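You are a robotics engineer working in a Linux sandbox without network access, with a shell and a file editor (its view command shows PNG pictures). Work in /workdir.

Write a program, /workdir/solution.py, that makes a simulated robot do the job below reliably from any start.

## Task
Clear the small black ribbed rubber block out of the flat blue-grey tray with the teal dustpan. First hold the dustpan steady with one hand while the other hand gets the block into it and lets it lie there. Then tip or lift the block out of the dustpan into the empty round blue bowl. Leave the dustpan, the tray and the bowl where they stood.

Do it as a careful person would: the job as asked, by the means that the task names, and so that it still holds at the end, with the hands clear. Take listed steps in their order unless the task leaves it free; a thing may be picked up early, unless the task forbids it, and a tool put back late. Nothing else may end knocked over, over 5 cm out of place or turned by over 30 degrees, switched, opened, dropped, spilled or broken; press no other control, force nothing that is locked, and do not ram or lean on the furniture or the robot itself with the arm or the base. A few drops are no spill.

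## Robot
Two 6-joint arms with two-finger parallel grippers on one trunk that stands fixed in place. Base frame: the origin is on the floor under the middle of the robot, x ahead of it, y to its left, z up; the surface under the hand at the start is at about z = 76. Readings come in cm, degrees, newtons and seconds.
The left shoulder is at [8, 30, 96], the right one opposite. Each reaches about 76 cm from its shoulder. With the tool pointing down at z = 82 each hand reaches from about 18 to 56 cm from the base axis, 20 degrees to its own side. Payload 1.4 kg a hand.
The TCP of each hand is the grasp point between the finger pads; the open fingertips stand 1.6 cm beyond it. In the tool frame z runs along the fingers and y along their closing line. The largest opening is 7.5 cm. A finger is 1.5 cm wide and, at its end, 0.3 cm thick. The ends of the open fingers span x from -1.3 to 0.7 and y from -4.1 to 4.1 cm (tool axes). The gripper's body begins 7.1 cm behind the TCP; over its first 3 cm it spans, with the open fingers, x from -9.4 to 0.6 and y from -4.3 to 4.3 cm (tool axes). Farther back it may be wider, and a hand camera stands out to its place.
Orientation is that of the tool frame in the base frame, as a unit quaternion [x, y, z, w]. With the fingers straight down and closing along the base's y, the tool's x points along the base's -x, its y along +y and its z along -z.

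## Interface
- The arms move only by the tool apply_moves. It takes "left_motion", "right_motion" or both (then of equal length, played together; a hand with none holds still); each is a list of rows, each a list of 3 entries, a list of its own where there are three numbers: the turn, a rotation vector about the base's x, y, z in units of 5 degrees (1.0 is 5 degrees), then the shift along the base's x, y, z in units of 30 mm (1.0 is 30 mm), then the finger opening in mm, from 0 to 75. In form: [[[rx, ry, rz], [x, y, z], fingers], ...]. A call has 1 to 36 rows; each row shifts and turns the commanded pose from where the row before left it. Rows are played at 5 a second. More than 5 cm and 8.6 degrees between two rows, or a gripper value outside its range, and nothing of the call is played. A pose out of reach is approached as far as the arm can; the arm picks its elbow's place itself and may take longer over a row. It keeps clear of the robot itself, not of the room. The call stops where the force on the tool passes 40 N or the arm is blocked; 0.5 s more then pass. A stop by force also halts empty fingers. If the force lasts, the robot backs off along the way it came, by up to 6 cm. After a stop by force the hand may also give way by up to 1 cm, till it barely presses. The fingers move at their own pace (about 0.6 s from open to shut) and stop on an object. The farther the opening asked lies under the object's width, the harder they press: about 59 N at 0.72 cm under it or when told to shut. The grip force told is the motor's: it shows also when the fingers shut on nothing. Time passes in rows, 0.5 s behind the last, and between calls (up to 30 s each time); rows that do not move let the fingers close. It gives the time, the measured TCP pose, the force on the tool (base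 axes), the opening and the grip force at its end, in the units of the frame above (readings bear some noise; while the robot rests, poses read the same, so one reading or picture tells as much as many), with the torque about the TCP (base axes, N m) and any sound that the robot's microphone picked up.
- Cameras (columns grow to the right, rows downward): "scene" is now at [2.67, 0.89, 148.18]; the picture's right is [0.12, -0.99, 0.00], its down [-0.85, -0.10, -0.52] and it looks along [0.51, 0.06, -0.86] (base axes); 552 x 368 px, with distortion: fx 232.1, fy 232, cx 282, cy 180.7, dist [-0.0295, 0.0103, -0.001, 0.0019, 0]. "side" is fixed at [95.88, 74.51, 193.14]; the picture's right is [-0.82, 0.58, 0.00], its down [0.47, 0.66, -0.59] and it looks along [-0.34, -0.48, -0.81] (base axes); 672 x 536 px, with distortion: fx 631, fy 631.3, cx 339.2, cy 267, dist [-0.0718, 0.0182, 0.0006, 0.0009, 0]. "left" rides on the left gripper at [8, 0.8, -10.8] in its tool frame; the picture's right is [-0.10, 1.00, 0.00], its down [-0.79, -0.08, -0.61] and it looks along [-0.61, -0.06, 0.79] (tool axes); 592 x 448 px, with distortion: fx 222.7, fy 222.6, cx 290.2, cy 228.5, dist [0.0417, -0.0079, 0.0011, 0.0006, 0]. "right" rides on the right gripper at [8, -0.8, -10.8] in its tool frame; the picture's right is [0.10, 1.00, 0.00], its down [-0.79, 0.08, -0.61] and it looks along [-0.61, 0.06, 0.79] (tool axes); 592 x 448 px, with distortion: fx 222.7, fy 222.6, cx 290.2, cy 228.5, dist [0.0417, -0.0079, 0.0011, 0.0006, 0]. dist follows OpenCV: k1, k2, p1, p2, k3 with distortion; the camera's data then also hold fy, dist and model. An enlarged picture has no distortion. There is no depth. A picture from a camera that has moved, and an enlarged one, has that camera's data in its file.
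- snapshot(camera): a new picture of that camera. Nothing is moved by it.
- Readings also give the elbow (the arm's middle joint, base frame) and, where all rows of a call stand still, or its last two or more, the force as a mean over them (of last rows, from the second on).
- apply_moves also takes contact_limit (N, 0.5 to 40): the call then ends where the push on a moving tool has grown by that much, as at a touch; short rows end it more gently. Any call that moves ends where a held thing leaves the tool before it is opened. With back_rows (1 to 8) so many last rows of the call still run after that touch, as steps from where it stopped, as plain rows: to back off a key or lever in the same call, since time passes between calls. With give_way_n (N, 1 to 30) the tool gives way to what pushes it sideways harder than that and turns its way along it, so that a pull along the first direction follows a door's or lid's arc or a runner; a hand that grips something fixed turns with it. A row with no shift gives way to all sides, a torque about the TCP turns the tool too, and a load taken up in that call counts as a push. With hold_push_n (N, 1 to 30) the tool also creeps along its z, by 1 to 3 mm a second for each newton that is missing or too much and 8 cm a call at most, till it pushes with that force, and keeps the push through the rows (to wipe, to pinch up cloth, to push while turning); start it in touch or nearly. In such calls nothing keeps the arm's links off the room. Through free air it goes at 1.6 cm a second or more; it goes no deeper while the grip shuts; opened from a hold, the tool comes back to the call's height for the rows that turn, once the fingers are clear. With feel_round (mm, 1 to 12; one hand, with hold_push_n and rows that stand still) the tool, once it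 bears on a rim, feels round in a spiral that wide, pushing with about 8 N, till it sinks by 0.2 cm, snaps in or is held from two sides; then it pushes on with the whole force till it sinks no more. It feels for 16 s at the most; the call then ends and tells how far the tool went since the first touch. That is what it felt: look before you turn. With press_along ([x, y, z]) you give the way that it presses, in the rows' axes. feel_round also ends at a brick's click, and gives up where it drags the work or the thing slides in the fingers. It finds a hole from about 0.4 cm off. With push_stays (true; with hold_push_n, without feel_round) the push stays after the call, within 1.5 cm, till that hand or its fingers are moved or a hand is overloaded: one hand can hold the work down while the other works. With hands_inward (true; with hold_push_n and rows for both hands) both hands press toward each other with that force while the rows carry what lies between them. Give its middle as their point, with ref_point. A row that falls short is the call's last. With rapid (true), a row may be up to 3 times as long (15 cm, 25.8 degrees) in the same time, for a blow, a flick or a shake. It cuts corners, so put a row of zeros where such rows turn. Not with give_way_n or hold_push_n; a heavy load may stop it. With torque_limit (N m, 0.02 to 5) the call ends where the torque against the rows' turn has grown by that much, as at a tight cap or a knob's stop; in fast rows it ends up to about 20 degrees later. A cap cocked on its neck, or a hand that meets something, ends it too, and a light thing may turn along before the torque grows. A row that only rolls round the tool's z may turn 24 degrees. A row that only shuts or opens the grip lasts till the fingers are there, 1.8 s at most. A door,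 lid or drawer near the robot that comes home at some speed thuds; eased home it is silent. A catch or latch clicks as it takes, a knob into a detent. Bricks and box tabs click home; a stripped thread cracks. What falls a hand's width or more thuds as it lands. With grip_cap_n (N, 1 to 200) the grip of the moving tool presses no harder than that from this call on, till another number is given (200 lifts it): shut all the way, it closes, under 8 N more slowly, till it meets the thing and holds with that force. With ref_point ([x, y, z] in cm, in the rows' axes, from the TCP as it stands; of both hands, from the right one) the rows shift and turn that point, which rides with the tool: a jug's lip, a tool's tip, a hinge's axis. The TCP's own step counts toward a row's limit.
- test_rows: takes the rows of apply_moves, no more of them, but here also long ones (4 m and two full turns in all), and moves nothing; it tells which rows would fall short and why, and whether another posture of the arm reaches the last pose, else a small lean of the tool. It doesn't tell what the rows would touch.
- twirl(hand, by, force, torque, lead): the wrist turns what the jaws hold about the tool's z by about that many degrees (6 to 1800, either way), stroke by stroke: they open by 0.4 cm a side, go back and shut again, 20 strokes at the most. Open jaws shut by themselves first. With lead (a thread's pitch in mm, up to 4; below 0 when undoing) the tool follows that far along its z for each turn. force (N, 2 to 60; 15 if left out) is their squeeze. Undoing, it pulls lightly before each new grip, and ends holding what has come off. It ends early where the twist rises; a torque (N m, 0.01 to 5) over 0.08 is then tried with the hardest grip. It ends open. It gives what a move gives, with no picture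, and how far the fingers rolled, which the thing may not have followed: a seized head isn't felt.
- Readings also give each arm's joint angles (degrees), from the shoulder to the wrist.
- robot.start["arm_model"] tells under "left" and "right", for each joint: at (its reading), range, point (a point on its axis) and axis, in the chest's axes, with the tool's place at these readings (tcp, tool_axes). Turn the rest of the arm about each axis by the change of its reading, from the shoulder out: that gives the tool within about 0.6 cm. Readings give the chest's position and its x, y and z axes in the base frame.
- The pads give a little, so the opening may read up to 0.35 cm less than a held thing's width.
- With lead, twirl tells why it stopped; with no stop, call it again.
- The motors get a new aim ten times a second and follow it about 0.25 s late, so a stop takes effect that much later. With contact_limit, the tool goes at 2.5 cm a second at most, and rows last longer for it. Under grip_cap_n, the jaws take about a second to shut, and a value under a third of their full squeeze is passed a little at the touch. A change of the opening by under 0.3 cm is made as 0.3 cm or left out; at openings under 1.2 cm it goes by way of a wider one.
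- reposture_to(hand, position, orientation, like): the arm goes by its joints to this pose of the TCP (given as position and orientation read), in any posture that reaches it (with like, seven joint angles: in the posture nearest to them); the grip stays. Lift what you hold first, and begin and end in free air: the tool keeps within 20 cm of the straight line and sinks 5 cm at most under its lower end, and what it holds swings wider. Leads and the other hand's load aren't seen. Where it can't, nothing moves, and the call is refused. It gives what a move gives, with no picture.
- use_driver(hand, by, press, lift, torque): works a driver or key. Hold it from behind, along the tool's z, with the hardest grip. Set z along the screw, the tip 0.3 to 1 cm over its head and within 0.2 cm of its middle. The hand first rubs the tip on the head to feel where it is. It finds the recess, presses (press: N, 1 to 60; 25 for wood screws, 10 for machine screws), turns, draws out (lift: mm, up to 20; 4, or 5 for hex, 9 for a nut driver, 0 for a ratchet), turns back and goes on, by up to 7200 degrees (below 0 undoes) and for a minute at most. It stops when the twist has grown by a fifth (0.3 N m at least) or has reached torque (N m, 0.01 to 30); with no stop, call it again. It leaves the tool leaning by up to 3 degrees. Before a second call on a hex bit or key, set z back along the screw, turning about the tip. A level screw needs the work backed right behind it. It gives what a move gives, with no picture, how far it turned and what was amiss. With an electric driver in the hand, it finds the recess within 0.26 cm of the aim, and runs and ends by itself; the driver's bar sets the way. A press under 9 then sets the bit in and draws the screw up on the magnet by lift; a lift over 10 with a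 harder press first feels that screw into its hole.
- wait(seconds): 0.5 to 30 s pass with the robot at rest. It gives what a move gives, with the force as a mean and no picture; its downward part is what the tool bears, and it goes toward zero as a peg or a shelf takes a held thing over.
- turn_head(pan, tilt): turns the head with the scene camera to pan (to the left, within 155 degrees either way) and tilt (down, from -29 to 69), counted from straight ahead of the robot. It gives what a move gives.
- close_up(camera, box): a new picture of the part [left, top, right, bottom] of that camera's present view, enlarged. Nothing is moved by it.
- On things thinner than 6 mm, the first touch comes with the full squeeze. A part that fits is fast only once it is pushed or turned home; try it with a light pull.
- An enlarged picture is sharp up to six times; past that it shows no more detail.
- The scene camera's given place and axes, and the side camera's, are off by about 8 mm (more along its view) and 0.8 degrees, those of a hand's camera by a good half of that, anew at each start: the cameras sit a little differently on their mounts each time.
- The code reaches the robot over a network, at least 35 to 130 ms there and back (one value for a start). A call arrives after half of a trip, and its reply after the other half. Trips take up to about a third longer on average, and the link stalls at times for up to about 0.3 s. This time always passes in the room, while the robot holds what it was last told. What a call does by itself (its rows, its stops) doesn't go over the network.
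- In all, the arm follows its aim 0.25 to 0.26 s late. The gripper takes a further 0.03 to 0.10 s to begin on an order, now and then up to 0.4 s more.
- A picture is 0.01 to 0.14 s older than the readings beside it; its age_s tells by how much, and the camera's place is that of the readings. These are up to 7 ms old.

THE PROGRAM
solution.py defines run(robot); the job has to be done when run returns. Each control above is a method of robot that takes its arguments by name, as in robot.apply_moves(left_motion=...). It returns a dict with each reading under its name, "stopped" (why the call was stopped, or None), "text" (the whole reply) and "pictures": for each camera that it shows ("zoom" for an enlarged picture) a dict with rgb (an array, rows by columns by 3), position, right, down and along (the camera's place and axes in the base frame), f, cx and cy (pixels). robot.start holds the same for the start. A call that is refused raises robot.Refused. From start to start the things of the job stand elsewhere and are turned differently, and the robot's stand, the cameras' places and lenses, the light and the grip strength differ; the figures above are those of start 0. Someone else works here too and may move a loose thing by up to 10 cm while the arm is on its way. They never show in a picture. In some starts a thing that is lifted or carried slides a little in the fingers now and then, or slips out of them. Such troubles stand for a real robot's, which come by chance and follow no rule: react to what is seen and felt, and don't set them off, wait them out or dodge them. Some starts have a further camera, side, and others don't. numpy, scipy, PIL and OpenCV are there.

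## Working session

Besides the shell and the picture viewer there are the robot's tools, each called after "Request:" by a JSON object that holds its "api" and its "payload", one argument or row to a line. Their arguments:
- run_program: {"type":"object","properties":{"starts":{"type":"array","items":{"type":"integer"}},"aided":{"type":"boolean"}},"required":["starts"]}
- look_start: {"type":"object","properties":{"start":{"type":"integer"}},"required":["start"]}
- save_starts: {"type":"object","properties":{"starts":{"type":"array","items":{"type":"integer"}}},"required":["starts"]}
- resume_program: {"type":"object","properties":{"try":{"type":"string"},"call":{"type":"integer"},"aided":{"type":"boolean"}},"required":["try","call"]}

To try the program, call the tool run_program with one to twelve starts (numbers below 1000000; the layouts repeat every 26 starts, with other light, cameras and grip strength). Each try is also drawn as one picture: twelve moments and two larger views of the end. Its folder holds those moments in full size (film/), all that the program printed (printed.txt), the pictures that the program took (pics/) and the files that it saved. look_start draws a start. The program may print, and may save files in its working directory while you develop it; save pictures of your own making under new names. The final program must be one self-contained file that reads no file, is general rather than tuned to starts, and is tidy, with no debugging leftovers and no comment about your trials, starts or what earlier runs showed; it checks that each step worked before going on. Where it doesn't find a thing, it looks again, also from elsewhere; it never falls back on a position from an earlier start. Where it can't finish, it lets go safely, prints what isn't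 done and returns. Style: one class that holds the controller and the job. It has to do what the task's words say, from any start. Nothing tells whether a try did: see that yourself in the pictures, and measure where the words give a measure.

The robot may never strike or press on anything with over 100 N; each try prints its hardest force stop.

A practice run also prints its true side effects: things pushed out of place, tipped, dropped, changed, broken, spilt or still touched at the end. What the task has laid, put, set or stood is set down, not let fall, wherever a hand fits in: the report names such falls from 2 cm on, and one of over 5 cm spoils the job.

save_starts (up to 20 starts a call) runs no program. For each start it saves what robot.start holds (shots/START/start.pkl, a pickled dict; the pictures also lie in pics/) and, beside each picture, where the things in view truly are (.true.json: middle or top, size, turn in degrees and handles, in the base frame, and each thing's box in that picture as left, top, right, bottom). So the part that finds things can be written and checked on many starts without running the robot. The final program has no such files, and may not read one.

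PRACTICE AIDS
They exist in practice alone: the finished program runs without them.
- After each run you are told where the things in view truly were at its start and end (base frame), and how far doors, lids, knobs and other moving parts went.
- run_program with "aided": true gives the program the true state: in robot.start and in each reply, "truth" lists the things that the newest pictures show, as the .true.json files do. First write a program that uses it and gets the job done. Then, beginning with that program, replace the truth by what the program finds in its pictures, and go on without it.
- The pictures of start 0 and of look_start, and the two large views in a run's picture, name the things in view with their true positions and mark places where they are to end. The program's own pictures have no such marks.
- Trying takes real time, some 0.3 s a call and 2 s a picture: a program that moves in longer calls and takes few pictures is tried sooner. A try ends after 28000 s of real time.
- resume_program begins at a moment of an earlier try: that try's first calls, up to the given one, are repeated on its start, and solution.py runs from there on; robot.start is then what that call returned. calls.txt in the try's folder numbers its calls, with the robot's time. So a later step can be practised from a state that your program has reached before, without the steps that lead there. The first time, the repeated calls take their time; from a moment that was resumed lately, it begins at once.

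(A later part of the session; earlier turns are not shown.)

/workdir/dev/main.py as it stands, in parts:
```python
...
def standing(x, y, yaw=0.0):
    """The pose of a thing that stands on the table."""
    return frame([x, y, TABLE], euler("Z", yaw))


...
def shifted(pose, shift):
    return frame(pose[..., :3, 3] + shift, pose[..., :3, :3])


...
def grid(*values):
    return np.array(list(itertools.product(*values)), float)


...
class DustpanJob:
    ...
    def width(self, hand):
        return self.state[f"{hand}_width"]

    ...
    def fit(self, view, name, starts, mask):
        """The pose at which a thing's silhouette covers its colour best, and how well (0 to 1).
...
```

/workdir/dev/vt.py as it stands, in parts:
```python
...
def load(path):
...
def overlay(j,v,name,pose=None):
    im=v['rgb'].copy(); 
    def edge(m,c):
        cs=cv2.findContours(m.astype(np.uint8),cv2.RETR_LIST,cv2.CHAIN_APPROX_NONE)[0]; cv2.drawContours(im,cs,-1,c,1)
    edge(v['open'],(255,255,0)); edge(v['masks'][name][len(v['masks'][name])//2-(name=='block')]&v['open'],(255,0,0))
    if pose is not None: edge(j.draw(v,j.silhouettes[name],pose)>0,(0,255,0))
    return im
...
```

```bash
cd /workdir && sed -n 800,1200p dev/main.py; cat dev/dbg.py dev/build.sh dev/sum.sh
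```

```text
    def lay_block(self, hand, target, pitch, tolerance):
        """Carry the held block to the target and set it down; tell whether the hand's camera then sees it lie there."""
        for _ in range(2):
            lay = self.plan_lay(hand, target, pitch)
            if lay is None:
                raise Unfinished("there is no room to lay the block down")
            pose = self.approach(hand, target.name, lay.pose, (target.hover,), tolerance)
            if not self.holds(hand, "block"):
                return False
            if pose is not None:
                break
        else:
            return False
        if not (self.steer(hand, backed(pose, 6.0), tries=1) and self.touch_down(hand, pose) and self.holds(hand, "block")):
            self.withdraw(hand, target.hover)
            return False
        self.release(hand, RELEASE_OPENING, target.hover)
        expected = standing(*placed(pose, GRIP_POINT)[:2], lay.yaw)
        seen = self.refind(hand, "block", expected)
        return seen is not None and apart(seen, expected) < 3.5

    def move_block(self, hand, target, surroundings):
        """Lay the block into the target, taking it up anew whenever it is missed or lost."""
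        pitch = 0.0
        for attempt in range(7):
            tolerance = 3.5 + 0.5 * attempt
            if not self.holds(hand, "block"):
                pitch = self.take_block(hand, target, tolerance)
            carried = self.holds(hand, "block")
            if carried and self.lay_block(hand, target, pitch, tolerance):
                return
            if self.holds(hand, "block"):
                self.survey(hand, surroundings)
                continue
            laid = self.gripped[hand] is None and carried
            self.gripped[hand] = None
            self.survey(hand, surroundings + ["block"])
            if laid and self.resting_place(self.things["block"]) == target.name:
                return
        raise Unfinished("the block was missed or lost too often")

    def let_go(self):
        """Set down what the hands hold, and take them out of the way."""
        for hand in sorted(SIDE, key=lambda hand: hand == self.holder):
            if self.holds(hand, "block"):
                self.travel(hand, backed(self.taken_from, HOVER))
                self.touch_down(hand, self.taken_from)
            if self.gripped[hand]:
                self.release(hand, BLOCK_OPENING)
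            self.travel(hand, self.parking(hand))

    # ------------------------------------------------------------------ the job

    def block_into_pan(self):
        """One hand holds the dustpan, drawn near if need be, while the other lays the block into it."""
        for hand in SIDE:
            self.glide(hand, shifted(self.aim[hand], [0, 0, 6.0]))
            self.park(hand)
        for attempt in range(6):
            self.survey(self.holder, ["pan", "bowl", "tray", "block"])
            if self.things["bowl"][1, 3] * SIDE[self.holder] < self.things["tray"][1, 3] * SIDE[self.holder]:
                self.holder, self.picker = self.picker, self.holder
            hold, pull, spot, yaw = self.plan_pan()
            if not self.grip_pan(hold, 2.5 + attempt):
                continue
            if self.pan_home is None:
                self.pan_home = self.things["pan"]
            if pull.any():
                self.slide_pan(pull)
            if self.holds_pan():
                points = spot + np.array([[0, 0, 0], [-1.5, 0, 0], [0, 1.5, 0], [0, -1.5, 0]])
                self.move_block(self.picker, Target("pan", points, yaw + grid([0, 180], [0, -10, 10]).sum(1), HOVER), ["tray"])
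                self.park(self.picker)
            held = self.holds_pan()
            self.release(self.holder, PAN_OPENING)
            if held:
                return
        raise Unfinished("couldn't get hold of the dustpan")

    def block_into_bowl(self):
        """The hand on the bowl's side lifts the block out of the dustpan and sets it down in the bowl."""
        self.survey(self.holder, ["pan", "bowl", "block"])
        points = np.vstack([[0, 0, 0], ring(1.7, 0, 6), ring(3.2, 0, 10)]) + BLOCK_MIDDLE + [0, 0, 0.2]
        self.move_block(self.holder, Target("bowl", points, np.arange(0, 360, 15), BOWL_HOVER), ["pan", "bowl"])

    def put_pan_back(self):
        """Slide the dustpan to where it stood, unless it stands there."""
        for attempt in range(5):
            self.survey(self.holder, ["pan"])
            pan = self.things["pan"]
            shift, turn = (self.pan_home - pan)[:3, 3], turn_between(pan, self.pan_home)
            if np.linalg.norm(shift) < 1.8 + 0.3 * attempt and abs(turn) < 8:
                return
            hold = self.plan_hold(pan, shift)
            if hold is None:
                break
            if self.grip_pan(hold, 3.5 + attempt):
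                self.slide_pan(shift, turn)
                self.release(self.holder, PAN_OPENING)
        raise Unfinished("couldn't slide the dustpan there")

    def attempt(self, step, undone):
        """Carry out a step; where it can't be finished, say so and let go."""
        try:
            step()
            return True
        except (Unfinished, self.robot.Refused) as reason:
            print(f"Not done: {undone}: {reason}.")
            self.let_go()
            return False

    def run(self):
        if self.attempt(self.block_into_pan, "getting the block into the dustpan, and from there into the bowl"):
            self.attempt(self.block_into_bowl, "getting the block from the dustpan into the bowl")
        if self.pan_home is not None:
            self.attempt(self.put_pan_back, "putting the dustpan back where it stood")


def run(robot):
    DustpanJob(robot).run()


import pickle, time, functools
LOG=open('log.txt','w')
def log(*a): print(*a,file=LOG,flush=True)
def fmt(x):
    if isinstance(x,Grip) and np.ndim(x.cost)==0: return f'G(c{x.cost:.1f} {np.round(x.point,1).tolist()} y{x.yaw:.0f} p{x.pitch:.0f} r{x.roll:.0f})'
    if isinstance(x,np.ndarray) and x.shape==(4,4):
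        e=Rotation.from_matrix(x[:3,:3]).as_euler('ZYX',degrees=True); return f'{np.round(x[:3,3],1).tolist()}@{np.round(e).astype(int).tolist()}'
    if isinstance(x,np.ndarray): return str(np.round(x,1).tolist()) if x.size<7 else '.'
    if isinstance(x,dict): return x.get('camera','{}')
    if isinstance(x,(tuple,list)): return '('+' '.join(map(fmt,x))+')' if len(x)<7 else '..'
    if isinstance(x,(float,np.floating)): return f'{x:.2f}'
    return '' if callable(x) else str(x)
class Spy:
    def __init__(s, robot): s.r=robot; s.start=robot.start; s.Refused=robot.Refused; s.n=0; s.truth={}; s.note(robot.start); s.state=dict(robot.start); s.job=None
    def note(s,r):
        for t in r.get('truth') or []:
            n={'dustpan':'pan','rubber grip':'block','blue wash bowl':'bowl','grey tray':'tray'}.get(t['name'])
            if n and 'centre' in t:
                o=s.truth.get(n)
                if o and (np.abs(np.subtract(o['centre'],t['centre'])).max()>.25 or abs(o['yaw']-t['yaw'])>1.5 or abs(o['tilt']-t['tilt'])>1.5) or not o:
                    log('  TRUE',n,t['centre'],t['yaw'],t['tilt'],t['foot_top_z']); s.truth[n]=t
    def __getattr__(s,name):
        f=getattr(s.r,name)
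        def g(**k):
            r=f(**k); s.n+=1
            if name=='apply_moves':
                s.state.update(r)
                for h in SIDE:
                    if h+'_motion' in k:
                        m=k[h+'_motion']; d=np.sum([x[1] for x in m],axis=0)*3
                        o={a:b for a,b in k.items() if 'motion' not in a}
                        log(f"    #{s.n} t{r['t']} {h[0]} n{len(m)} d{np.round(d,1).tolist()} {o or ''} -> {r[h+'_position']} off{np.round(r[h+'_position']-s.job.aim[h][:3,3]-d,1).tolist()} F{r[h+'_ft_force']} w{r[h+'_width']}/{r[h+'_grip_force']}",('STOP '+r['stopped']) if r['stopped'] else '',*[f'NOTE {a}={b}' for a,b in r.items() if not any(w in a for w in ('position','orientation','ft_','width','grip_force','joint','elbow','chest','head pan','truth','pictures','stopped','text','mean force')) and a!='t'])
            s.note(r)
            if name!='apply_moves' and r.get('pictures'):
                log(f'    #{s.n} picture',k.get('camera'))
                pickle.dump(dict(call=name,args=k,pic=list(r['pictures'].values())[0],truth=dict(s.truth),things=dict(s.job.things),state={a:b for a,b in s.state.items() if a not in('pictures','text')},arm_model=s.start['arm_model']),open(f'shot_{s.n:03d}.pkl','wb'))
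            return r
        return g
def traced(name):
    f=getattr(DustpanJob,name)
    @functools.wraps(f)
    def g(self,*a,**k):
        t=time.process_time(); r=f(self,*a,**k)
        if name=='survey': log('  things',{n:fmt(p) for n,p in self.things.items() if n in a[1]})
        log(f'{name}({" ".join(fmt(x) for x in a)}) = {fmt(r)} [{time.process_time()-t:.1f}s]'); return r
    return g
for _n in TRACE.split():
    if hasattr(DustpanJob,_n) and not isinstance(DustpanJob.__dict__[_n],staticmethod): setattr(DustpanJob,_n,traced(_n))
_run=run
def run(robot):
    spy=Spy(robot); init=DustpanJob.__init__
    def init2(self,r): spy.job=self; init(self,r)
    DustpanJob.__init__=init2
    _run(spy)

_fit=DustpanJob.fit
def fit2(self,view,name,starts,mask):
    r=_fit(self,view,name,starts,mask)
    if name!='block' and view['camera']!='scene': log('      fit',name,fmt(r))
    return r
DustpanJob.fit=fit2
_lay=DustpanJob.plan_lay
def lay2(self,hand,target,pitch):
    r=_lay(self,hand,target,pitch)
    if self.holds(hand,'block'): log('plan_lay',fmt(r))
    return r
DustpanJob.plan_lay=lay2
#!/bin/sh
cd /workdir; (cat dev/main.py; echo; echo 'TRACE="plan_pan plan_take refind touch_down grip_pan slide_pan lay_block survey"'; cat dev/dbg.py) > solution.py
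#!/bin/sh
# short view of a run's log
for d in "$@"; do echo "== $d"; grep -v "^    #.*-> \|picture\|^      fit\|^  TRUE\|^survey" $d/log.txt | sed 's/, 76.0\]//g; s/, 0, 0\]/]/g; s/ \[[0-9.]*s\]$//' | cut -c1-150; grep "STOP\|NOTE" $d/log.txt | cut -c1-260; cat $d/printed.txt; done
```

```bash
cd /workdir && ls runs; sh dev/sum.sh runs/012_start8 runs/012_start3; cat /tmp/t.py; cat dev/tt.py
```

```text
003_start24
005_start0
006_start0
007_start0
007_start2
008_start2
009_start2
010_start2
011_start2
012_start0
012_start24
012_start3
012_start8
== runs/012_start8
  things {'pan': '[62.5, -2.5@[0]', 'bowl': '[56.2, 27.9@[8]', 'tray': '[64.8, -28.3@[0]', 'block': '[58.9, -24.3@[90]'}
plan_pan() = (G(c1.6 [50.5, -2.6, 80.8] y0 p-30 r0) [-12.0, 4.0, 0.0] [3.0, -2.5, 1.3] 20)
refind(left pan [62.5, -2.5@[0]) = [62.7, -0.3, 74.9]@[2, 2, 2]
refind(left pan [62.7, -0.3, 74.9]@[2, 2, 2]) = [63.2, -0.3, 74.8]@[3, 3, 2]
grip_pan(G(c1.6 [50.5, -2.6, 80.8] y0 p-30 r0) 2.50) = True
slide_pan([-12.0, 4.0, 0.0]) = None
plan_take(right (pan . [20.0, 10.0, 30.0, 200.0, 190.0, 210.0] 8.00)) = (G(c2.3 [58.9, -24.3, 77.3] y90 p-10 r-8) 4.60)
refind(right block [58.9, -24.3@[90]) = [59.9, -23.8@[91]
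refind(right block [59.9, -23.8@[91]) = [59.7, -24.0@[91]
touch_down(right [59.6, -24.4, 78.0]@[-87, 10, -172]) = True
plan_lay G(c1.4 [53.7, -2.4, 77.3] y10 p-15 r16)
refind(right pan [50.6, 1.6@[0]) = [51.7, 3.6, 77.5]@[2, -2, 5]
touch_down(right [54.4, -0.7, 79.2]@[-174, 17, 159]) = True
refind(right block [54.9, -0.3@[10]) = [55.7, 2.0@[12]
lay_block(right (pan . [20.0, 10.0, 30.0, 200.0, 190.0, 210.0] 8.00) -10.00 3.50) = True
  things {'pan': '[50.4, 2.0@[0]', 'bowl': '[56.2, 27.9@[16]', 'block': '[53.8, -0.3@[7]'}
plan_take(left (bowl . . 13.00)) = (G(c3.0 [53.8, -0.3, 77.3] y7 p-15 r-12) 4.60)
refind(left block [53.8, -0.3@[7]) = [53.4, 1.0@[11]
refind(left block [53.4, 1.0@[11]) = [53.6, 1.0@[11]
touch_down(left [53.1, 1.1, 78.0]@[-166, 15, -168]) = True
plan_lay G(c1.6 [57.8, 28.3, 77.5] y330 p-10 r8)
refind(left bowl [56.2, 27.9@[16]) = [56.0, 28.5, 75.4]@[16, 2, 0]
touch_down(left [57.3, 29.1, 77.6]@[149, 8, 174]) = True
refind(left block [57.7, 29.0@[-30]) = [55.0, 30.1@[-27]
lay_block(left (bowl . . 13.00) -15.00 3.50) = True
  things {'pan': '[50.4, 2.1@[0]'}
refind(left pan [50.4, 2.1@[0]) = [51.0, 4.9, 75.0]@[2, 2, 2]
refind(left pan [51.0, 4.9, 75.0]@[2, 2, 2]) = [51.2, 4.7, 74.9]@[2, 2, 3]
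grip_pan(G(c1.6 [38.4, 2.1, 80.8] y-0 p-30 r0) 3.50) = True
slide_pan([12.1, -4.6, 0.0] 0.79) = None
  things {'pan': '[62.5, -1.7@[0]'}
== runs/012_start3
  things {'pan': '[58.6, -7.8@[0]', 'bowl': '[54.1, 24.5@[0]', 'tray': '[60.7, -34.4@[-1]', 'block': '[54.7, -30.0@[91]'}
plan_pan() = (G(c2.0 [46.5, -7.7, 80.8] y-0 p-20 r-4) [-11.0, 6.0, 0.0] [4.5, -5.0, 1.3] 20)
refind(left pan [58.6, -7.8@[0]) = [56.0, -10.7, 77.3]@[-5, -2, -2]
grip_pan(G(c2.0 [46.5, -7.7, 80.8] y-0 p-20 r-4) 2.50) = False
  things {'pan': '[58.6, -7.8@[0]', 'bowl': '[54.1, 24.5@[13]', 'tray': '[60.7, -34.4@[0]', 'block': '[54.7, -30.1@[92]'}
plan_pan() = (G(c2.0 [46.6, -7.7, 80.8] y-0 p-20 r-4) [-11.0, 6.0, 0.0] [4.5, -5.0, 1.3] 20)
refind(left pan [58.6, -7.8@[0]) = [56.0, -10.7, 77.3]@[-5, -3, -1]
grip_pan(G(c2.0 [46.6, -7.7, 80.8] y-0 p-20 r-4) 3.50) = False
  things {'pan': '[58.6, -7.8@[0]', 'bowl': '[54.1, 24.5@[15]', 'tray': '[60.7, -34.4@[0]', 'block': '[54.7, -30.1@[92]'}
plan_pan() = (G(c2.0 [46.6, -7.7, 80.8] y-0 p-20 r-4) [-11.0, 6.0, 0.0] [4.5, -5.0, 1.3] 20)
refind(left pan [58.6, -7.8@[0]) = [56.0, -10.7, 77.3]@[-5, -2, -2]
refind(left pan [56.0, -10.7, 77.3]@[-5, -2, -2]) = [56.0, -10.7, 77.6]@[-5, -2, -2]
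grip_pan(G(c2.0 [46.6, -7.7, 80.8] y-0 p-20 r-4) 4.50) = True
slide_pan([-11.0, 6.0, 0.0]) = None
plan_take(right (pan . [20.0, 10.0, 30.0, 200.0, 190.0, 210.0] 8.00)) = (G(c1.0 [54.7, -30.1, 77.3] y272 p-10 r0) 4.60)
refind(right block [54.7, -30.1@[92]) = [54.7, -30.5@[91]
refind(right block [54.7, -30.5@[91]) = [54.5, -30.6@[90]
touch_down(right [54.5, -30.2, 78.0]@[90, 10, 180]) = True
plan_lay G(c0.6 [51.9, -8.0, 77.3] y20 p-10 r8)
refind(right pan [47.5, -1.4@[-1]) = [46.8, -0.8, 76.4]@[-1, -1, 1]
touch_down(right [50.8, -7.6, 78.4]@[-161, 12, 171]) = True
refind(right block [51.2, -7.3@[20]) = [51.7, -7.5@[20]
lay_block(right (pan . [20.0, 10.0, 30.0, 200.0, 190.0, 210.0] 8.00) -10.00 3.50) = True
  things {'pan': '[47.3, -1.2@[-1]', 'bowl': '[54.1, 24.5@[33]', 'block': '[51.6, -7.7@[21]'}
plan_take(left (bowl . . 13.00)) = (G(c4.1 [51.6, -7.7, 77.3] y21 p-10 r-20) 4.60)
refind(left block [51.6, -7.7@[21]) = [49.9, -9.9@[15]
refind(left block [49.9, -9.9@[15]) = [50.2, -9.6@[15]
touch_down(left [49.7, -9.5, 78.0]@[-161, 9, -160]) = True
plan_lay G(c1.0 [55.6, 25.4, 77.5] y300 p-5 r8)
refind(left bowl [54.1, 24.5@[33]) = [60.1, 24.4, 77.2]@[33, -2, -1]
plan_lay G(c1.8 [61.5, 25.3, 77.5] y270 p-5 r12)
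refind(left bowl [60.1, 24.4@[33]) = [60.8, 24.7, 77.3]@[33, 0, -2]
touch_down(left [62.0, 26.1, 79.6]@[89, 6, 167]) = True
refind(left block [62.1, 25.7@[-90]) = [64.0, 25.7@[-89]
lay_block(left (bowl . . 13.00) -10.00 3.50) = True
  things {'pan': '[47.3, -1.2@[0]'}
refind(left pan [47.3, -1.2@[0]) = [44.6, -4.2, 77.0]@[-5, -2, -1]
grip_pan(G(c3.7 [38.5, -1.1, 80.5] y-0 p-30 r0) 3.50) = False
  things {'pan': '[47.3, -1.2@[-1]'}
refind(left pan [47.3, -1.2@[-1]) = [44.6, -4.2, 77.0]@[-5, -2, -1]
refind(left pan [44.6, -4.2, 77.0]@[-5, -2, -1]) = [44.6, -4.1, 77.1]@[-5, -1, -1]
grip_pan(G(c3.7 [38.5, -1.1, 80.5] y-1 p-30 r0) 4.50) = True
slide_pan([11.3, -6.6, 0.0] 0.18) = None
  things {'pan': '[58.6, -8.4@[-1]'}
import sys,pickle,json,time; sys.path.insert(0,'dev')
from main import *
class R: pass
def mk(s):
    r=R(); r.start=pickle.load(open(f'shots/{s}/start.pkl','rb')); j=DustpanJob(r)
    for t in json.load(open(f'shots/{s}/pics/000_scene.true.json'))['things']:
        n={'dustpan':'pan','rubber grip':'block','blue wash bowl':'bowl','grey tray':'tray'}.get(t['name'])
        if n and 'centre' in t: j.things[n]=standing(*t['centre'][:2],t['yaw']+(90 if n=='tray' else 0))
    j.holder,j.picker='left','right'
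    for h in SIDE: put(j,h,j.parking(h))
    return j
def put(j,h,P): j.state[h+'_position']=P[:3,3]; j.state[h+'_orientation']=Rotation.from_matrix(P[:3,:3]).as_quat()
G=lambda x: None if x is None else f'(c{x.cost:.1f} {np.round(x.point[:2]).astype(int).tolist()} y{x.yaw:.0f} p{x.pitch:.0f} r{x.roll:.0f})'
def whole(j):
    t0=time.time(); pan=j.things['pan']; hold,pull,spot,yaw=j.plan_pan(); t1=time.time()-t0
    j.things['pan']=shifted(pan,pull); put(j,'left',shifted(hold.pose,pull)); out=[]
    T1=Target("pan", spot + np.array([[0, 0, 0], [-1.5, 0, 0], [0, 1.5, 0], [0, -1.5, 0]]), yaw + np.array([0, -10, 10, 180, 170, 190]), HOVER)
    T2=Target("bowl", np.vstack([[0, 0, 0], ring(1.7, 0, 6), ring(3.2, 0, 10)]) + BLOCK_MIDDLE + [0, 0, 0.2], np.arange(0, 360, 15), BOWL_HOVER)
    for h,target in (('right',T1),('left',T2)):
        g,o=j.plan_take(h,target); lay=j.plan_lay(h,target,g.pitch); out+=[G(g),o,G(lay)]
        j.things['block']=standing(*lay.point[:2],lay.yaw)
    print(G(hold),pull.round(1)[:2],spot[:2],yaw,*out,f'{t1:.1f}/{time.time()-t0:.1f}s')
if __name__=='__main__':
  for s in (0,1,2,3,8,10,11,13,14,22,23,24,25): print(s,end=' '); whole(mk(s))
import sys; sys.path.insert(0,'/workdir/dev')
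from vt import *
ims=[]
for p in sys.argv[1:]:
    d=pickle.load(open(p,'rb'))
    if d['args']['camera']=='scene' or d['truth']['block']['centre'][2]>77.6: continue
    j,v,d=load(p); h=v['camera']; b=standing(*d['truth']['block']['centre'][:2])
    if apart(j.pose(h),b)>7 or j.pose(h)[2,3]>88.5: continue
    name=j.resting_place(b)
    if name is None: continue
    e=j.things[name]; m=v['masks'][name][0]
    if name!='tray': v['open']&=m|~v['tinted']
    pose,q=j.fit(v,name,[shifted(e,s) for s in grid(*[np.arange(-9, 10, 3)] * 2, [0])],m)
    rel=np.linalg.inv(e)@b
    print(p[5:],h,name,pose[:3,3].round(1),Rotation.from_matrix(pose[:3,:3]).as_euler('ZYX',degrees=True).round(),round(q,2),'dz at block %.1f'%((pose@rel)[2,3]-76))
    if name=='tray': ims.append(cv2.resize(overlay(j,v,name,pose),(444,336)))
ims=ims[:9]
while len(ims)%3: ims.append(ims[0]*0)
cv2.imwrite('/tmp/o.png',np.vstack([np.hstack(ims[i:i+3]) for i in range(0,len(ims),3)])[...,::-1])
```

```bash
cd /workdir && grep -v "picture" runs/012_start8/log.txt | cut -c1-170 | sed -n 1,190p
```

```text
  TRUE pan [62.2, -3.0, 79.2] 0.0 0 [76.0, 82.4]
  TRUE block [59.0, -25.0, 77.2] -90.0 0 [76.4, 78.0]
  TRUE bowl [56.5, 27.8, 80.6] 33.0 0 [76.0, 85.3]
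  TRUE tray [65.0, -29.0, 77.1] -90.0 0 [76.0, 78.2]
    #1 t1.4 l n4 d[0.0, 0.0, 6.0]  -> [39.64, 30.03, 94.55] off[-0.2, 0.1, -0.5] F[-2.4, 0.3, -3.5] w7.5/0.0 
    #2 t3.4 l n7 d[-11.9, 10.0, 1.0]  -> [28.15, 39.98, 95.86] off[0.1, -0.0, -0.1] F[4.6, 0.5, 1.2] w7.5/0.0 
    #3 t4.8 r n4 d[0.0, 0.0, 6.0]  -> [39.57, -29.93, 93.79] off[-0.1, 0.1, -0.5] F[-1.9, 0.5, -2.8] w7.5/0.1 
    #4 t6.8 r n7 d[-11.7, -10.0, 1.7]  -> [27.98, -40.11, 95.91] off[-0.0, -0.1, -0.1] F[5.7, -1.4, 2.1] w7.5/0.1 
  things {'pan': '[62.5, -2.5, 76.0]@[0, 0, 0]', 'bowl': '[56.2, 27.9, 76.0]@[8, 0, 0]', 'tray': '[64.8, -28.3, 76.0]@[0, 0, 0]', 'block': '[58.9, -24.3, 76.0]@[90, 0, 0]
survey(left (pan bowl tray block)) = None [0.9s]
plan_pan() = (G(c1.6 [50.5, -2.6, 80.8] y0 p-30 r0) [-12.0, 4.0, 0.0] [3.0, -2.5, 1.3] 20) [1.4s]
    #8 t15.1 l n20 d[17.8, -42.7, -7.7]  -> [45.81, -2.53, 88.62] off[-0.0, 0.1, 0.3] F[-7.1, 7.9, -1.8] w5.49/0.0 
      fit pan ([62.7, -0.3, 74.9]@[2, 2, 2] 0.99)
refind(left pan [62.5, -2.5, 76.0]@[0, 0, 0]) = [62.7, -0.3, 74.9]@[2, 2, 2] [0.2s]
    #10 t16.6 l n3 d[2.3, 1.4, -3.8]  -> [47.98, -1.31, 84.71] off[-0.2, -0.0, 0.2] F[-9.8, 7.3, 0.0] w5.49/0.1 
      fit pan ([63.2, -0.3, 74.8]@[3, 3, 2] 0.99)
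refind(left pan [62.7, -0.3, 74.9]@[2, 2, 2]) = [63.2, -0.3, 74.8]@[3, 3, 2] [0.1s]
    #12 t18.2 l n4 d[2.7, 0.2, -4.0]  -> [50.55, -0.96, 80.87] off[-0.3, 0.1, 0.4] F[-7.4, 4.8, 0.1] w5.49/0.1 
    #13 t20.8 l n3 d[0.0, 0.0, 0.0] {'grip_cap_n': 25} -> [50.85, -1.17, 80.97] off[-0.0, -0.1, 0.5] F[-4.2, 2.1, 0.7] w2.2/24.6 
  TRUE pan [62.2, -2.5, 79.2] -1.0 0 [76.0, 82.4]
grip_pan(G(c1.6 [50.5, -2.6, 80.8] y0 p-30 r0) 2.50) = True [0.3s]
    #14 t24.5 l n16 d[-12.0, 4.0, 0.0]  -> [39.63, 2.96, 80.8] off[0.7, 0.1, 0.3] F[4.2, -3.6, 0.7] w2.2/25.2 
  TRUE pan [51.1, 1.6, 79.2] -1.0 1 [75.8, 82.6]
    #15 t25.5 l n2 d[-0.8, -0.1, 0.2]  -> [38.83, 2.91, 80.82] off[0.7, 0.1, 0.1] F[5.0, -2.4, -0.5] w2.2/24.3 
  TRUE pan [50.3, 1.6, 79.2] 0.0 1 [75.9, 82.6]
slide_pan([-12.0, 4.0, 0.0]) = None [0.0s]
plan_take(right (pan . [20.0, 10.0, 30.0, 200.0, 190.0, 210.0] 8.00)) = (G(c2.3 [58.9, -24.3, 77.3] y90 p-10 r-8) 4.60) [0.2s]
    #16 t29.4 r n15 d[29.7, 13.9, -10.2]  -> [57.68, -26.18, 86.3] off[0.0, -0.1, 0.5] F[-11.5, -0.9, -2.0] w4.59/0.0 
refind(right block [58.9, -24.3, 76.0]@[90, 0, 0]) = [59.9, -23.8, 76.0]@[91, 0, 0] [0.1s]
    #18 t30.6 r n2 d[1.5, 1.1, -3.4]  -> [58.94, -25.16, 82.85] off[-0.2, -0.1, 0.4] F[-11.3, -1.8, -0.1] w4.59/0.0 
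refind(right block [59.9, -23.8, 76.0]@[91, 0, 0]) = [59.7, -24.0, 76.0]@[91, 0, 0] [0.3s]
    #20 t31.9 r n2 d[0.7, 0.8, -2.3]  -> [59.95, -24.37, 80.6] off[0.1, -0.1, 0.5] F[-13.5, -1.9, -0.5] w4.59/0.0 
    #21 t32.7 r n1 d[-0.2, -0.0, -0.6]  -> [59.3, -24.44, 78.83] off[-0.3, -0.1, -0.7] F[12.8, 1.0, -2.3] w4.59/0.1 
    #22 t33.5 r n1 d[0.2, 0.0, -0.6]  -> [59.53, -24.38, 78.97] off[-0.3, -0.1, 0.1] F[-10.9, -1.2, 0.5] w4.59/0.0 
    #23 t34.2 r n1 d[0.0, 0.0, -0.6]  -> [59.9, -24.31, 79.03] off[0.1, -0.0, 0.7] F[2.4, -0.1, 0.9] w4.59/0.0 
    #24 t35.0 r n1 d[0.0, 0.0, 1.4]  -> [59.63, -24.46, 79.61] off[-0.2, -0.2, -0.1] F[-7.5, -0.9, -0.9] w4.59/0.1 
touch_down(right [59.6, -24.4, 78.0]@[-87, 10, -172]) = True [0.0s]
    #25 t36.6 r n3 d[0.0, 0.0, 0.0] {'grip_cap_n': 200} -> [59.68, -24.32, 79.98] off[-0.2, -0.1, 0.3] F[-7.0, 0.1, 0.2] w1.77/51.6 
    #26 t38.4 r n6 d[-1.1, -1.4, 8.6]  -> [58.65, -25.72, 87.85] off[-0.1, -0.1, -0.4] F[-0.7, -0.2, -1.4] w1.77/51.8 
  TRUE block [57.9, -26.1, 84.9] -88.0 1 [84.1, 85.8]
plan_lay G(c1.4 [53.7, -2.4, 77.3] y10 p-15 r16)
    #27 t41.8 r n14 d[-7.2, 20.5, -2.9]  -> [51.46, -5.39, 84.66] off[-0.1, -0.3, -0.7] F[10.9, 3.6, -0.1] w1.77/52.0 
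  TRUE block [50.9, -5.9, 81.8] -172.0 15 [80.8, 82.9]
      fit pan ([51.7, 3.6, 77.5]@[2, -2, 5] 0.94)
refind(right pan [50.6, 1.6, 76.0]@[0, 0, 0]) = [51.7, 3.6, 77.5]@[2, -2, 5] [0.2s]
    #29 t43.1 r n2 d[1.6, 2.4, -0.1]  -> [53.01, -2.93, 85.71] off[-0.1, -0.2, 0.4] F[-9.5, -4.8, -0.7] w1.77/51.9 
  TRUE block [52.7, -3.3, 82.8] -170.0 20 [81.5, 84.1]
    #30 t44.3 r n3 d[1.4, 2.2, -4.5]  -> [54.6, -0.56, 81.22] off[0.1, -0.0, 0.4] F[-14.3, -7.0, -0.6] w1.77/52.0 
  TRUE block [54.1, -1.0, 78.3] -170.0 21 [76.9, 79.7]
    #31 t45.0 r n1 d[-0.1, -0.1, -0.6]  -> [54.66, -0.55, 80.91] off[0.3, 0.1, 0.7] F[8.4, 3.5, -0.1] w1.77/52.4 
  TRUE block [54.1, -1.0, 77.9] -170.0 21 [76.6, 79.3]
    #32 t45.8 r n1 d[-0.2, -0.1, -0.6]  -> [54.46, -0.57, 80.58] off[0.3, 0.1, 1.0] F[3.4, 0.8, 3.2] w1.77/52.0 
    #33 t46.6 r n1 d[-0.0, -0.1, -0.6]  -> [54.45, -0.59, 80.54] off[0.3, 0.2, 1.6] F[10.8, 3.7, 4.0] w1.77/52.0 
    #34 t47.4 r n1 d[0.0, 0.0, -0.6]  -> [54.44, -0.6, 80.45] off[0.3, 0.2, 2.1] F[4.4, 0.8, 5.6] w1.77/52.1 
    #35 t48.2 r n1 d[0.0, 0.0, -0.6]  -> [54.44, -0.61, 80.43] off[0.3, 0.2, 2.7] F[6.4, 1.5, 7.0] w1.77/52.2 
    #36 t49.0 r n1 d[0.0, 0.0, -0.6]  -> [54.44, -0.61, 80.33] off[0.3, 0.2, 3.2] F[0.2, -0.6, 8.0] w1.77/52.4 
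    #37 t49.9 r n2 d[0.0, 0.0, 2.6]  -> [54.11, -0.69, 80.49] off[-0.0, 0.1, 0.7] F[-11.7, -5.7, -0.7] w1.77/51.7 
  TRUE block [53.6, -1.1, 77.6] -170.0 21 [76.3, 79.0]
touch_down(right [54.4, -0.7, 79.2]@[-174, 17, 159]) = True [0.0s]
    #38 t51.3 r n3 d[0.0, 0.0, 0.0]  -> [54.14, -0.67, 80.52] off[0.0, 0.1, 0.7] F[-2.5, -1.5, 1.0] w3.19/0.1 
  TRUE block [53.7, -0.8, 77.2] -171.0 0 [76.3, 78.0]
    #39 t53.2 r n6 d[-1.7, -2.9, 8.4]  -> [52.44, -3.64, 87.45] off[0.0, 0.1, -0.7] F[-1.1, 1.7, -0.8] w3.19/0.1 
refind(right block [54.9, -0.3, 76.0]@[10, 0, 0]) = [55.7, 2.0, 76.0]@[12, 0, 0] [0.3s]
lay_block(right (pan . [20.0, 10.0, 30.0, 200.0, 190.0, 210.0] 8.00) -10.00 3.50) = True [0.6s]
    #41 t58.0 r n19 d[-24.4, -36.3, 7.8]  -> [28.24, -39.91, 95.96] off[0.2, 0.1, -0.0] F[4.9, -2.0, 2.3] w3.19/0.0 
    #42 t59.4 l n3 d[0.0, 0.0, 0.0]  -> [38.27, 2.91, 80.67] off[0.2, 0.1, -0.0] F[2.5, -1.9, -0.1] w5.49/0.0 
    #43 t61.1 l n6 d[-3.3, -0.2, 7.6]  -> [34.58, 2.92, 87.7] off[-0.2, 0.4, -0.6] F[1.2, 0.2, -2.5] w5.49/0.1 
    #44 t65.0 l n16 d[-6.8, 37.5, 7.7]  -> [28.11, 40.17, 95.79] off[0.1, 0.2, -0.2] F[1.0, -0.9, -0.1] w5.49/0.0 
  things {'pan': '[50.4, 2.0, 76.0]@[0, 0, 0]', 'bowl': '[56.2, 27.9, 76.0]@[16, 0, 0]', 'block': '[53.8, -0.3, 76.0]@[7, 0, 0]'}
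survey(left (pan bowl block)) = None [0.7s]
plan_take(left (bowl . . 13.00)) = (G(c3.0 [53.8, -0.3, 77.3] y7 p-15 r-12) 4.60) [1.4s]
    #46 t71.7 l n20 d[23.0, -38.9, -10.5]  -> [50.89, 1.58, 86.06] off[-0.1, 0.4, 0.5] F[-10.7, 6.8, -2.1] w4.59/0.0 
refind(left block [53.8, -0.3, 76.0]@[7, 0, 0]) = [53.4, 1.0, 76.0]@[11, 0, 0] [0.3s]
    #48 t73.0 l n2 d[0.5, 0.2, -3.4]  -> [51.63, 1.31, 83.13] off[0.1, -0.1, 0.9] F[-3.5, 1.5, 1.4] w4.59/0.0 
refind(left block [53.4, 1.0, 76.0]@[11, 0, 0]) = [53.6, 1.0, 76.0]@[11, 0, 0] [0.3s]
    #50 t74.6 l n2 d[1.4, -0.2, -2.4]  -> [52.62, 0.98, 80.15] off[-0.4, -0.2, 0.4] F[-13.1, 7.6, 0.5] w4.59/0.1 
    #51 t75.4 l n1 d[0.3, 0.1, -0.6]  -> [52.93, 1.04, 79.59] off[-0.4, -0.2, 0.4] F[-7.4, 3.7, 0.4] w4.59/0.2 
    #52 t76.2 l n1 d[0.1, 0.0, -0.6]  -> [53.34, 1.0, 79.38] off[-0.1, -0.2, 0.8] F[-9.0, 3.5, 1.0] w4.59/0.0 
    #53 t77.0 l n1 d[-0.2, 0.0, -0.6]  -> [53.41, 0.93, 78.99] off[0.2, -0.3, 1.0] F[0.3, 0.4, 2.5] w4.59/0.1 
    #54 t77.7 l n1 d[-0.2, 0.1, -0.6]  -> [53.1, 1.09, 78.26] off[0.1, -0.3, 0.9] F[-0.1, -0.5, 0.7] w4.59/0.1 
    #55 t78.5 l n1 d[-0.0, -0.0, -0.6]  -> [53.14, 1.1, 78.07] off[0.2, -0.2, 1.3] F[-1.6, -0.8, 3.2] w4.59/0.1 
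    #56 t79.3 l n1 d[-0.0, -0.0, -0.6]  -> [53.17, 1.01, 78.09] off[0.2, -0.3, 1.9] F[1.8, -1.5, 4.3] w4.59/0.0 
    #57 t80.1 l n1 d[0.0, 0.0, -0.6]  -> [53.35, 0.9, 78.06] off[0.4, -0.4, 2.5] F[-1.1, 0.5, 5.6] w4.59/0.0 
    #58 t80.9 l n1 d[0.0, 0.0, 1.4]  -> [53.43, 0.86, 78.07] off[0.5, -0.5, 1.1] F[-2.0, 0.4, 2.8] w4.56/0.1 
touch_down(left [53.1, 1.1, 78.0]@[-166, 15, -168]) = True [0.0s]
    #59 t82.2 l n3 d[0.0, 0.0, 0.0] {'grip_cap_n': 200} -> [53.48, 0.81, 78.12] off[0.6, -0.5, 1.2] F[-0.8, 0.1, 2.8] w1.92/51.9 
  TRUE block [53.6, -0.2, 77.2] -172.0 2 [76.3, 78.0]
    #60 t84.0 l n6 d[-1.8, 0.8, 9.2]  -> [50.98, 2.07, 85.54] off[-0.1, -0.0, -0.6] F[9.3, -4.7, -1.5] w1.92/51.8 
  TRUE block [51.2, 1.2, 84.5] -172.0 2 [83.7, 85.4]
plan_lay G(c1.6 [57.8, 28.3, 77.5] y330 p-10 r8)
    #61 t87.2 l n11 d[3.5, 26.0, 4.8]  -> [54.58, 27.73, 91.38] off[0.0, -0.3, 0.5] F[-9.7, -0.4, -1.7] w1.92/52.3 
  TRUE block [55.0, 27.5, 90.0] 150.0 24 [88.7, 91.4]
      fit bowl ([56.0, 28.5, 75.4]@[16, 2, 0] 0.97)
refind(left bowl [56.2, 27.9, 76.0]@[16, 0, 0]) = [56.0, 28.5, 75.4]@[16, 2, 0] [0.1s]
    #63 t89.0 l n5 d[1.6, 1.3, -7.9]  -> [56.17, 29.13, 83.87] off[0.0, -0.2, 0.9] F[5.1, -0.3, 1.7] w1.89/52.0 
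  TRUE block [56.6, 29.1, 82.5] 150.0 23 [81.0, 83.9]
    #64 t90.0 l n2 d[1.1, -0.0, -3.6]  -> [56.98, 29.17, 79.76] off[-0.3, -0.1, 0.3] F[-6.3, -0.5, 0.6] w1.89/51.4 
  TRUE block [57.3, 29.1, 78.3] 150.0 23 [76.8, 79.8]
    #65 t90.7 l n1 d[0.2, -0.0, -0.6]  -> [57.22, 29.23, 79.26] off[-0.3, -0.0, 0.4] F[-7.3, -0.7, 1.1] w1.89/51.7 
  TRUE block [57.5, 29.2, 77.8] 150.0 23 [76.4, 79.3]
    #66 t91.5 l n1 d[0.1, -0.1, -0.6]  -> [57.32, 29.19, 79.24] off[-0.3, 0.0, 1.0] F[-9.4, 0.4, 2.1] w1.89/51.9 
    #67 t92.3 l n1 d[0.0, 0.0, -0.6]  -> [57.76, 29.13, 79.19] off[0.2, -0.0, 1.6] F[-1.9, -0.2, 3.0] w1.89/51.9 
  TRUE block [58.1, 29.1, 77.8] 150.0 23 [76.4, 79.2]
  TRUE bowl [56.8, 27.8, 80.6] 33.0 0 [76.0, 85.3]
    #68 t93.1 l n1 d[0.0, 0.0, 1.4]  -> [57.81, 29.15, 79.17] off[0.2, -0.0, 0.1] F[-4.5, -1.0, -0.1] w1.89/51.7 
touch_down(left [57.3, 29.1, 77.6]@[149, 8, 174]) = True [0.0s]
    #69 t94.5 l n3 d[0.0, 0.0, 0.0]  -> [57.6, 29.11, 79.48] off[0.0, -0.0, 0.5] F[-1.3, 0.3, 0.3] w3.19/0.1 
  TRUE block [58.0, 29.4, 77.2] 151.0 0 [76.4, 78.0]
    #70 t96.7 l n8 d[-2.3, -0.3, 13.7]  -> [54.85, 29.12, 91.15] off[-0.4, 0.3, -1.6] F[7.3, -0.3, -0.1] w3.19/0.0 
refind(left block [57.7, 29.0, 76.0]@[-30, 0, 0]) = [55.0, 30.1, 76.0]@[-27, 0, 0] [0.2s]
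lay_block(left (bowl . . 13.00) -15.00 3.50) = True [0.6s]
    #72 t100.2 l n13 d[-27.3, 11.2, 3.2]  -> [27.27, 39.83, 95.28] off[-0.7, -0.2, -0.7] F[-1.7, -1.8, -2.9] w3.19/0.0 
  things {'pan': '[50.4, 2.1, 76.0]@[0, 0, 0]'}
survey(left (pan)) = None [0.1s]
    #74 t104.3 l n17 d[5.7, -37.8, -7.7]  -> [33.17, 2.5, 88.46] off[-0.5, 0.3, 0.1] F[-2.1, 5.2, -0.6] w5.49/0.0 
      fit pan ([51.0, 4.9, 75.0]@[2, 2, 2] 0.98)
refind(left pan [50.4, 2.1, 76.0]@[0, 0, 0]) = [51.0, 4.9, 75.0]@[2, 2, 2] [0.1s]
    #76 t105.7 l n3 d[3.2, 1.5, -3.7]  -> [36.31, 3.95, 85.04] off[-0.6, 0.3, 0.4] F[-2.7, 2.6, 1.0] w5.49/0.1 
      fit pan ([51.2, 4.7, 74.9]@[2, 2, 3] 0.99)
refind(left pan [51.0, 4.9, 75.0]@[2, 2, 2]) = [51.2, 4.7, 74.9]@[2, 2, 3] [0.1s]
    #78 t107.2 l n4 d[2.4, 0.0, -4.3]  -> [38.98, 4.11, 80.66] off[-0.3, 0.4, 0.3] F[-5.0, 4.1, 0.8] w5.49/0.1 
    #79 t108.0 l n1 d[-0.3, -0.1, 0.1]  -> [38.87, 3.99, 80.65] off[-0.2, 0.4, 0.2] F[-0.7, 1.6, 1.4] w5.49/0.0 
    #80 t110.6 l n3 d[0.0, 0.0, 0.0] {'grip_cap_n': 25} -> [38.92, 3.85, 80.69] off[-0.1, 0.3, 0.2] F[-3.5, 4.4, 0.0] w2.2/24.4 
  TRUE pan [50.2, 2.4, 79.2] -1.0 0 [76.0, 82.4]
grip_pan(G(c1.6 [38.4, 2.1, 80.8] y-0 p-30 r0) 3.50) = True [0.3s]
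    #81 t114.6 l n17 d[12.1, -4.8, 0.0]  -> [50.52, -1.11, 80.79] off[-0.6, 0.1, 0.3] F[-12.2, 9.0, 1.2] w2.17/24.9 
  TRUE pan [61.7, -2.2, 79.2] 0.0 0 [76.0, 82.4]
    #82 t115.4 l n1 d[0.5, 0.2, -0.1]  -> [51.1, -1.06, 80.79] off[-0.5, -0.1, 0.4] F[-11.4, 7.1, 0.1] w2.2/24.8 
  TRUE pan [62.2, -2.2, 79.2] -1.0 0 [76.0, 82.4]
slide_pan([12.1, -4.6, 0.0] 0.79) = None [0.0s]
    #83 t116.7 l n3 d[0.0, 0.0, 0.0]  -> [51.23, -1.12, 80.84] off[-0.4, -0.1, 0.5] F[-5.1, 2.0, 1.0] w5.49/0.0 
    #84 t118.5 l n6 d[-3.9, -0.5, 8.1]  -> [47.79, -1.38, 87.79] off[0.1, 0.2, -0.7] F[8.6, -7.2, 0.3] w5.49/0.1 
    #85 t123.1 l n20 d[-19.7, 41.6, 7.5]  -> [27.95, 40.07, 95.79] off[-0.1, 0.1, -0.2] F[5.3, 0.1, 1.8] w5.49/0.0 
  things {'pan': '[62.5, -1.7, 76.0]@[0, 0, 0]'}
survey(left (pan)) = None [0.1s]
```

```bash
cd /workdir && cat dev/vt.py; cat > /tmp/nb.py <<'E'
import sys,glob; sys.path.insert(0,'/workdir/dev')
from vt import *
ims=[]
for p in sorted(glob.glob('runs/01[12]_*/shot_*.pkl')):
    d=pickle.load(open(p,'rb'))
    if d['args']['camera']!='left': continue
    j,v,d=load(p); h=v['camera']
    if j.width(h)<5.2: continue
    out=[]; im=None
    for name in ('pan','bowl','tray'):
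        t=d['truth'][name]; e=standing(*t['centre'][:2],t['yaw']+(90 if name=='tray' else 0))
        w=dict(v); m=w['masks'][name][0]
        if name!='tray': w['open']=w['open']&(m|~w['tinted'])
        else:
            w['open']=w['open']&~v['masks']['pan'][0]
        if name!='pan': e=corr@e
        pose,q=j.fit(w,name,[shifted(e,s) for s in grid(*[np.arange(-9, 10, 3)] * 2, [0])],m)
        if name=='pan': corr=pose@np.linalg.inv(e)
        out.append(f"{name} {(pose-e)[:3,3].round(1)} q{q:.2f}")
        if name=='bowl': im=overlay(j,v,name,pose)
    ims.append(cv2.resize(im,(444,336)))
    print(p[5:],*out)
ims=ims[::2][:9]
while len(ims)%3: ims.append(ims[0]*0)
cv2.imwrite('/tmp/o.png',np.vstack([np.hstack(ims[i:i+3]) for i in range(0,len(ims),3)])[...,::-1])
E
python /tmp/nb.py
```

```text
import sys,pickle,os
sys.path.insert(0,'/workdir/dev')
from main import *
class R: pass
_start={}
def load(path):
    d=pickle.load(open(path,'rb')); run=os.path.dirname(path); s=int(run.split('start')[-1])
    r=R(); r.start=dict(d['state']); r.start['arm_model']=d['arm_model']
    import json
    from PIL import Image
    pics={}
    for c in ('scene','left','right'):
        m=json.load(open(f'{run}/pics/000_{c}.json')); p={k:(np.array(v) if isinstance(v,list) else v) for k,v in m.items()}
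        p['rgb']=np.array(Image.open(f'{run}/pics/000_{c}.png').convert('RGB')); pics[c]=p
    r.start['pictures']=pics
    j=DustpanJob(r); j.things=d.get('things',{})
    v=j.prepare(d['args']['camera'],d['pic'])
    return j,v,d
def overlay(j,v,name,pose=None):
    im=v['rgb'].copy(); 
    def edge(m,c):
        cs=cv2.findContours(m.astype(np.uint8),cv2.RETR_LIST,cv2.CHAIN_APPROX_NONE)[0]; cv2.drawContours(im,cs,-1,c,1)
    edge(v['open'],(255,255,0)); edge(v['masks'][name][len(v['masks'][name])//2-(name=='block')]&v['open'],(255,0,0))
    if pose is not None: edge(j.draw(v,j.silhouettes[name],pose)>0,(0,255,0))
    return im
if __name__=='__main__':
    name=sys.argv[1]; ims=[]
    for p in sys.argv[2:]:
        j,v,d=load(p); pose=j.find(v,name,j.things.get(name),14)
        print(p,None if pose is None else (pose[:3,3].round(1),round(yaw_of(pose))), d['truth'].get(name,{}).get('centre'))
        ims.append(cv2.resize(overlay(j,v,name,pose),(592,448)))
    while len(ims)%2: ims.append(ims[0]*0)
    cv2.imwrite('/tmp/o.png',np.vstack([np.hstack(ims[i:i+2]) for i in range(0,len(ims),2)])[...,::-1])
011_start2/shot_009.pkl pan [ 0.5 -1.3  0.3] q0.99 bowl [-1.2 -0.6 -0.3] q1.00 tray [-0.7 -0.3  0.7] q0.92
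011_start2/shot_011.pkl pan [ 0.6 -0.9  0.2] q0.99 bowl [-4.5 -2.6  0.6] q0.95 tray [-0.5 -0.1  0.7] q0.94
011_start2/shot_085.pkl pan [ 0.4 -1.2  0.2] q0.99 bowl [-0.3 -0.7 -0.8] q0.96 tray [-0.9 -0.   0.9] q0.97
011_start2/shot_087.pkl pan [ 0.4 -1.   0.2] q0.98 bowl [ 2.3 -7.9 -0.6] q0.90 tray [-1.3 -0.2  0.7] q0.95
012_start0/shot_009.pkl pan [ 0.6 -0.1 -0. ] q0.99 bowl [-1.6 -0.2  0.2] q0.93 tray [-0.6  0.2 -0.1] q0.95
012_start0/shot_011.pkl pan [0.7 0.1 0. ] q0.99 bowl [-0.3 -0.4 -0.4] q0.87 tray [-0.4  0.3 -0.1] q0.94
012_start0/shot_085.pkl pan [ 0.8 -0.2 -0. ] q0.99 bowl [-1.8  0.   0.1] q0.89 tray [-0.8  0.5 -0.2] q0.98
012_start0/shot_087.pkl pan [0.9 0.  0. ] q0.99 bowl [-1.6 -0.5  0. ] q0.88 tray [-0.7  0.6 -0.1] q0.98
012_start24/shot_009.pkl pan [ 0.9  0.2 -0.1] q0.98 bowl [-12.4  -8.5   0.7] q0.86 tray [ 2.7 -1.2 -0.8] q0.62
012_start24/shot_011.pkl pan [ 1.2  0.5 -0.1] q0.98 bowl [ 1.1  3.2 -0.3] q0.73 tray [27.1 11.7  2.8] q0.23
012_start24/shot_080.pkl pan [ 0.8  0.2 -0.2] q0.98 bowl [-10.3  -7.1   1. ] q0.85 tray [7.  4.2 4.5] q0.17
012_start24/shot_082.pkl pan [ 1.2  0.4 -0.2] q0.98 bowl [-8.6 10.5 -0.2] q0.82 tray [ 6.  17.6  6.3] q0.36
012_start3/shot_009.pkl pan [-1.2 -2.7  1.3] q0.98 bowl [-7.8 -4.1  1.4] q0.90 tray [-0.4 -0.1  0.4] q0.93
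012_start3/shot_013.pkl pan [-1.1 -2.7  1.3] q0.98 bowl [-7.4 -4.   1.3] q0.91 tray [-0.3 -0.2  0.3] q0.93
012_start3/shot_017.pkl pan [-1.2 -2.7  1.3] q0.98 bowl [-7.4 -4.   1.3] q0.90 tray [-0.4 -0.1  0.4] q0.93
012_start3/shot_019.pkl pan [-1.1 -2.7  1.5] q0.97 bowl [-6.7 -5.2 -1.2] q0.78 tray [-0.7 -0.2  0.3] q0.86
012_start3/shot_093.pkl pan [-1.8 -2.6  1. ] q0.98 bowl [-7.9 -5.8 -0.7] q0.73 tray [-0.9  0.1  0.3] q0.77
012_start3/shot_097.pkl pan [-1.8 -2.6  1. ] q0.98 bowl [-7.6 -5.8 -0.6] q0.76 tray [-0.8  0.1  0.3] q0.77
012_start3/shot_099.pkl pan [-1.8 -2.5  1.1] q0.98 bowl [-9.7 -8.8 -0.3] q0.72 tray [-2.  -1.7  0.1] q0.63
012_start8/shot_009.pkl pan [ 0.4  2.7 -1.1] q0.99 bowl [-11.1  -7.2   2. ] q0.90 tray [-0.7  0.5 -0.4] q0.78
012_start8/shot_011.pkl pan [ 0.9  2.7 -1.1] q0.99 bowl [-14.1  -9.7   1.5] q0.86 tray [-0.7  0.8 -0.2] q0.76
012_start8/shot_075.pkl pan [ 0.7  3.3 -1. ] q0.98 bowl [-8.7 -7.9  1.1] q0.75 tray [-0.9  0.4 -0.5] q0.55
012_start8/shot_077.pkl pan [ 0.8  3.1 -1. ] q0.98 bowl [ -8.8 -10.4   0.5] q0.81 tray [-1.4 -0.4 -0.4] q0.58
```

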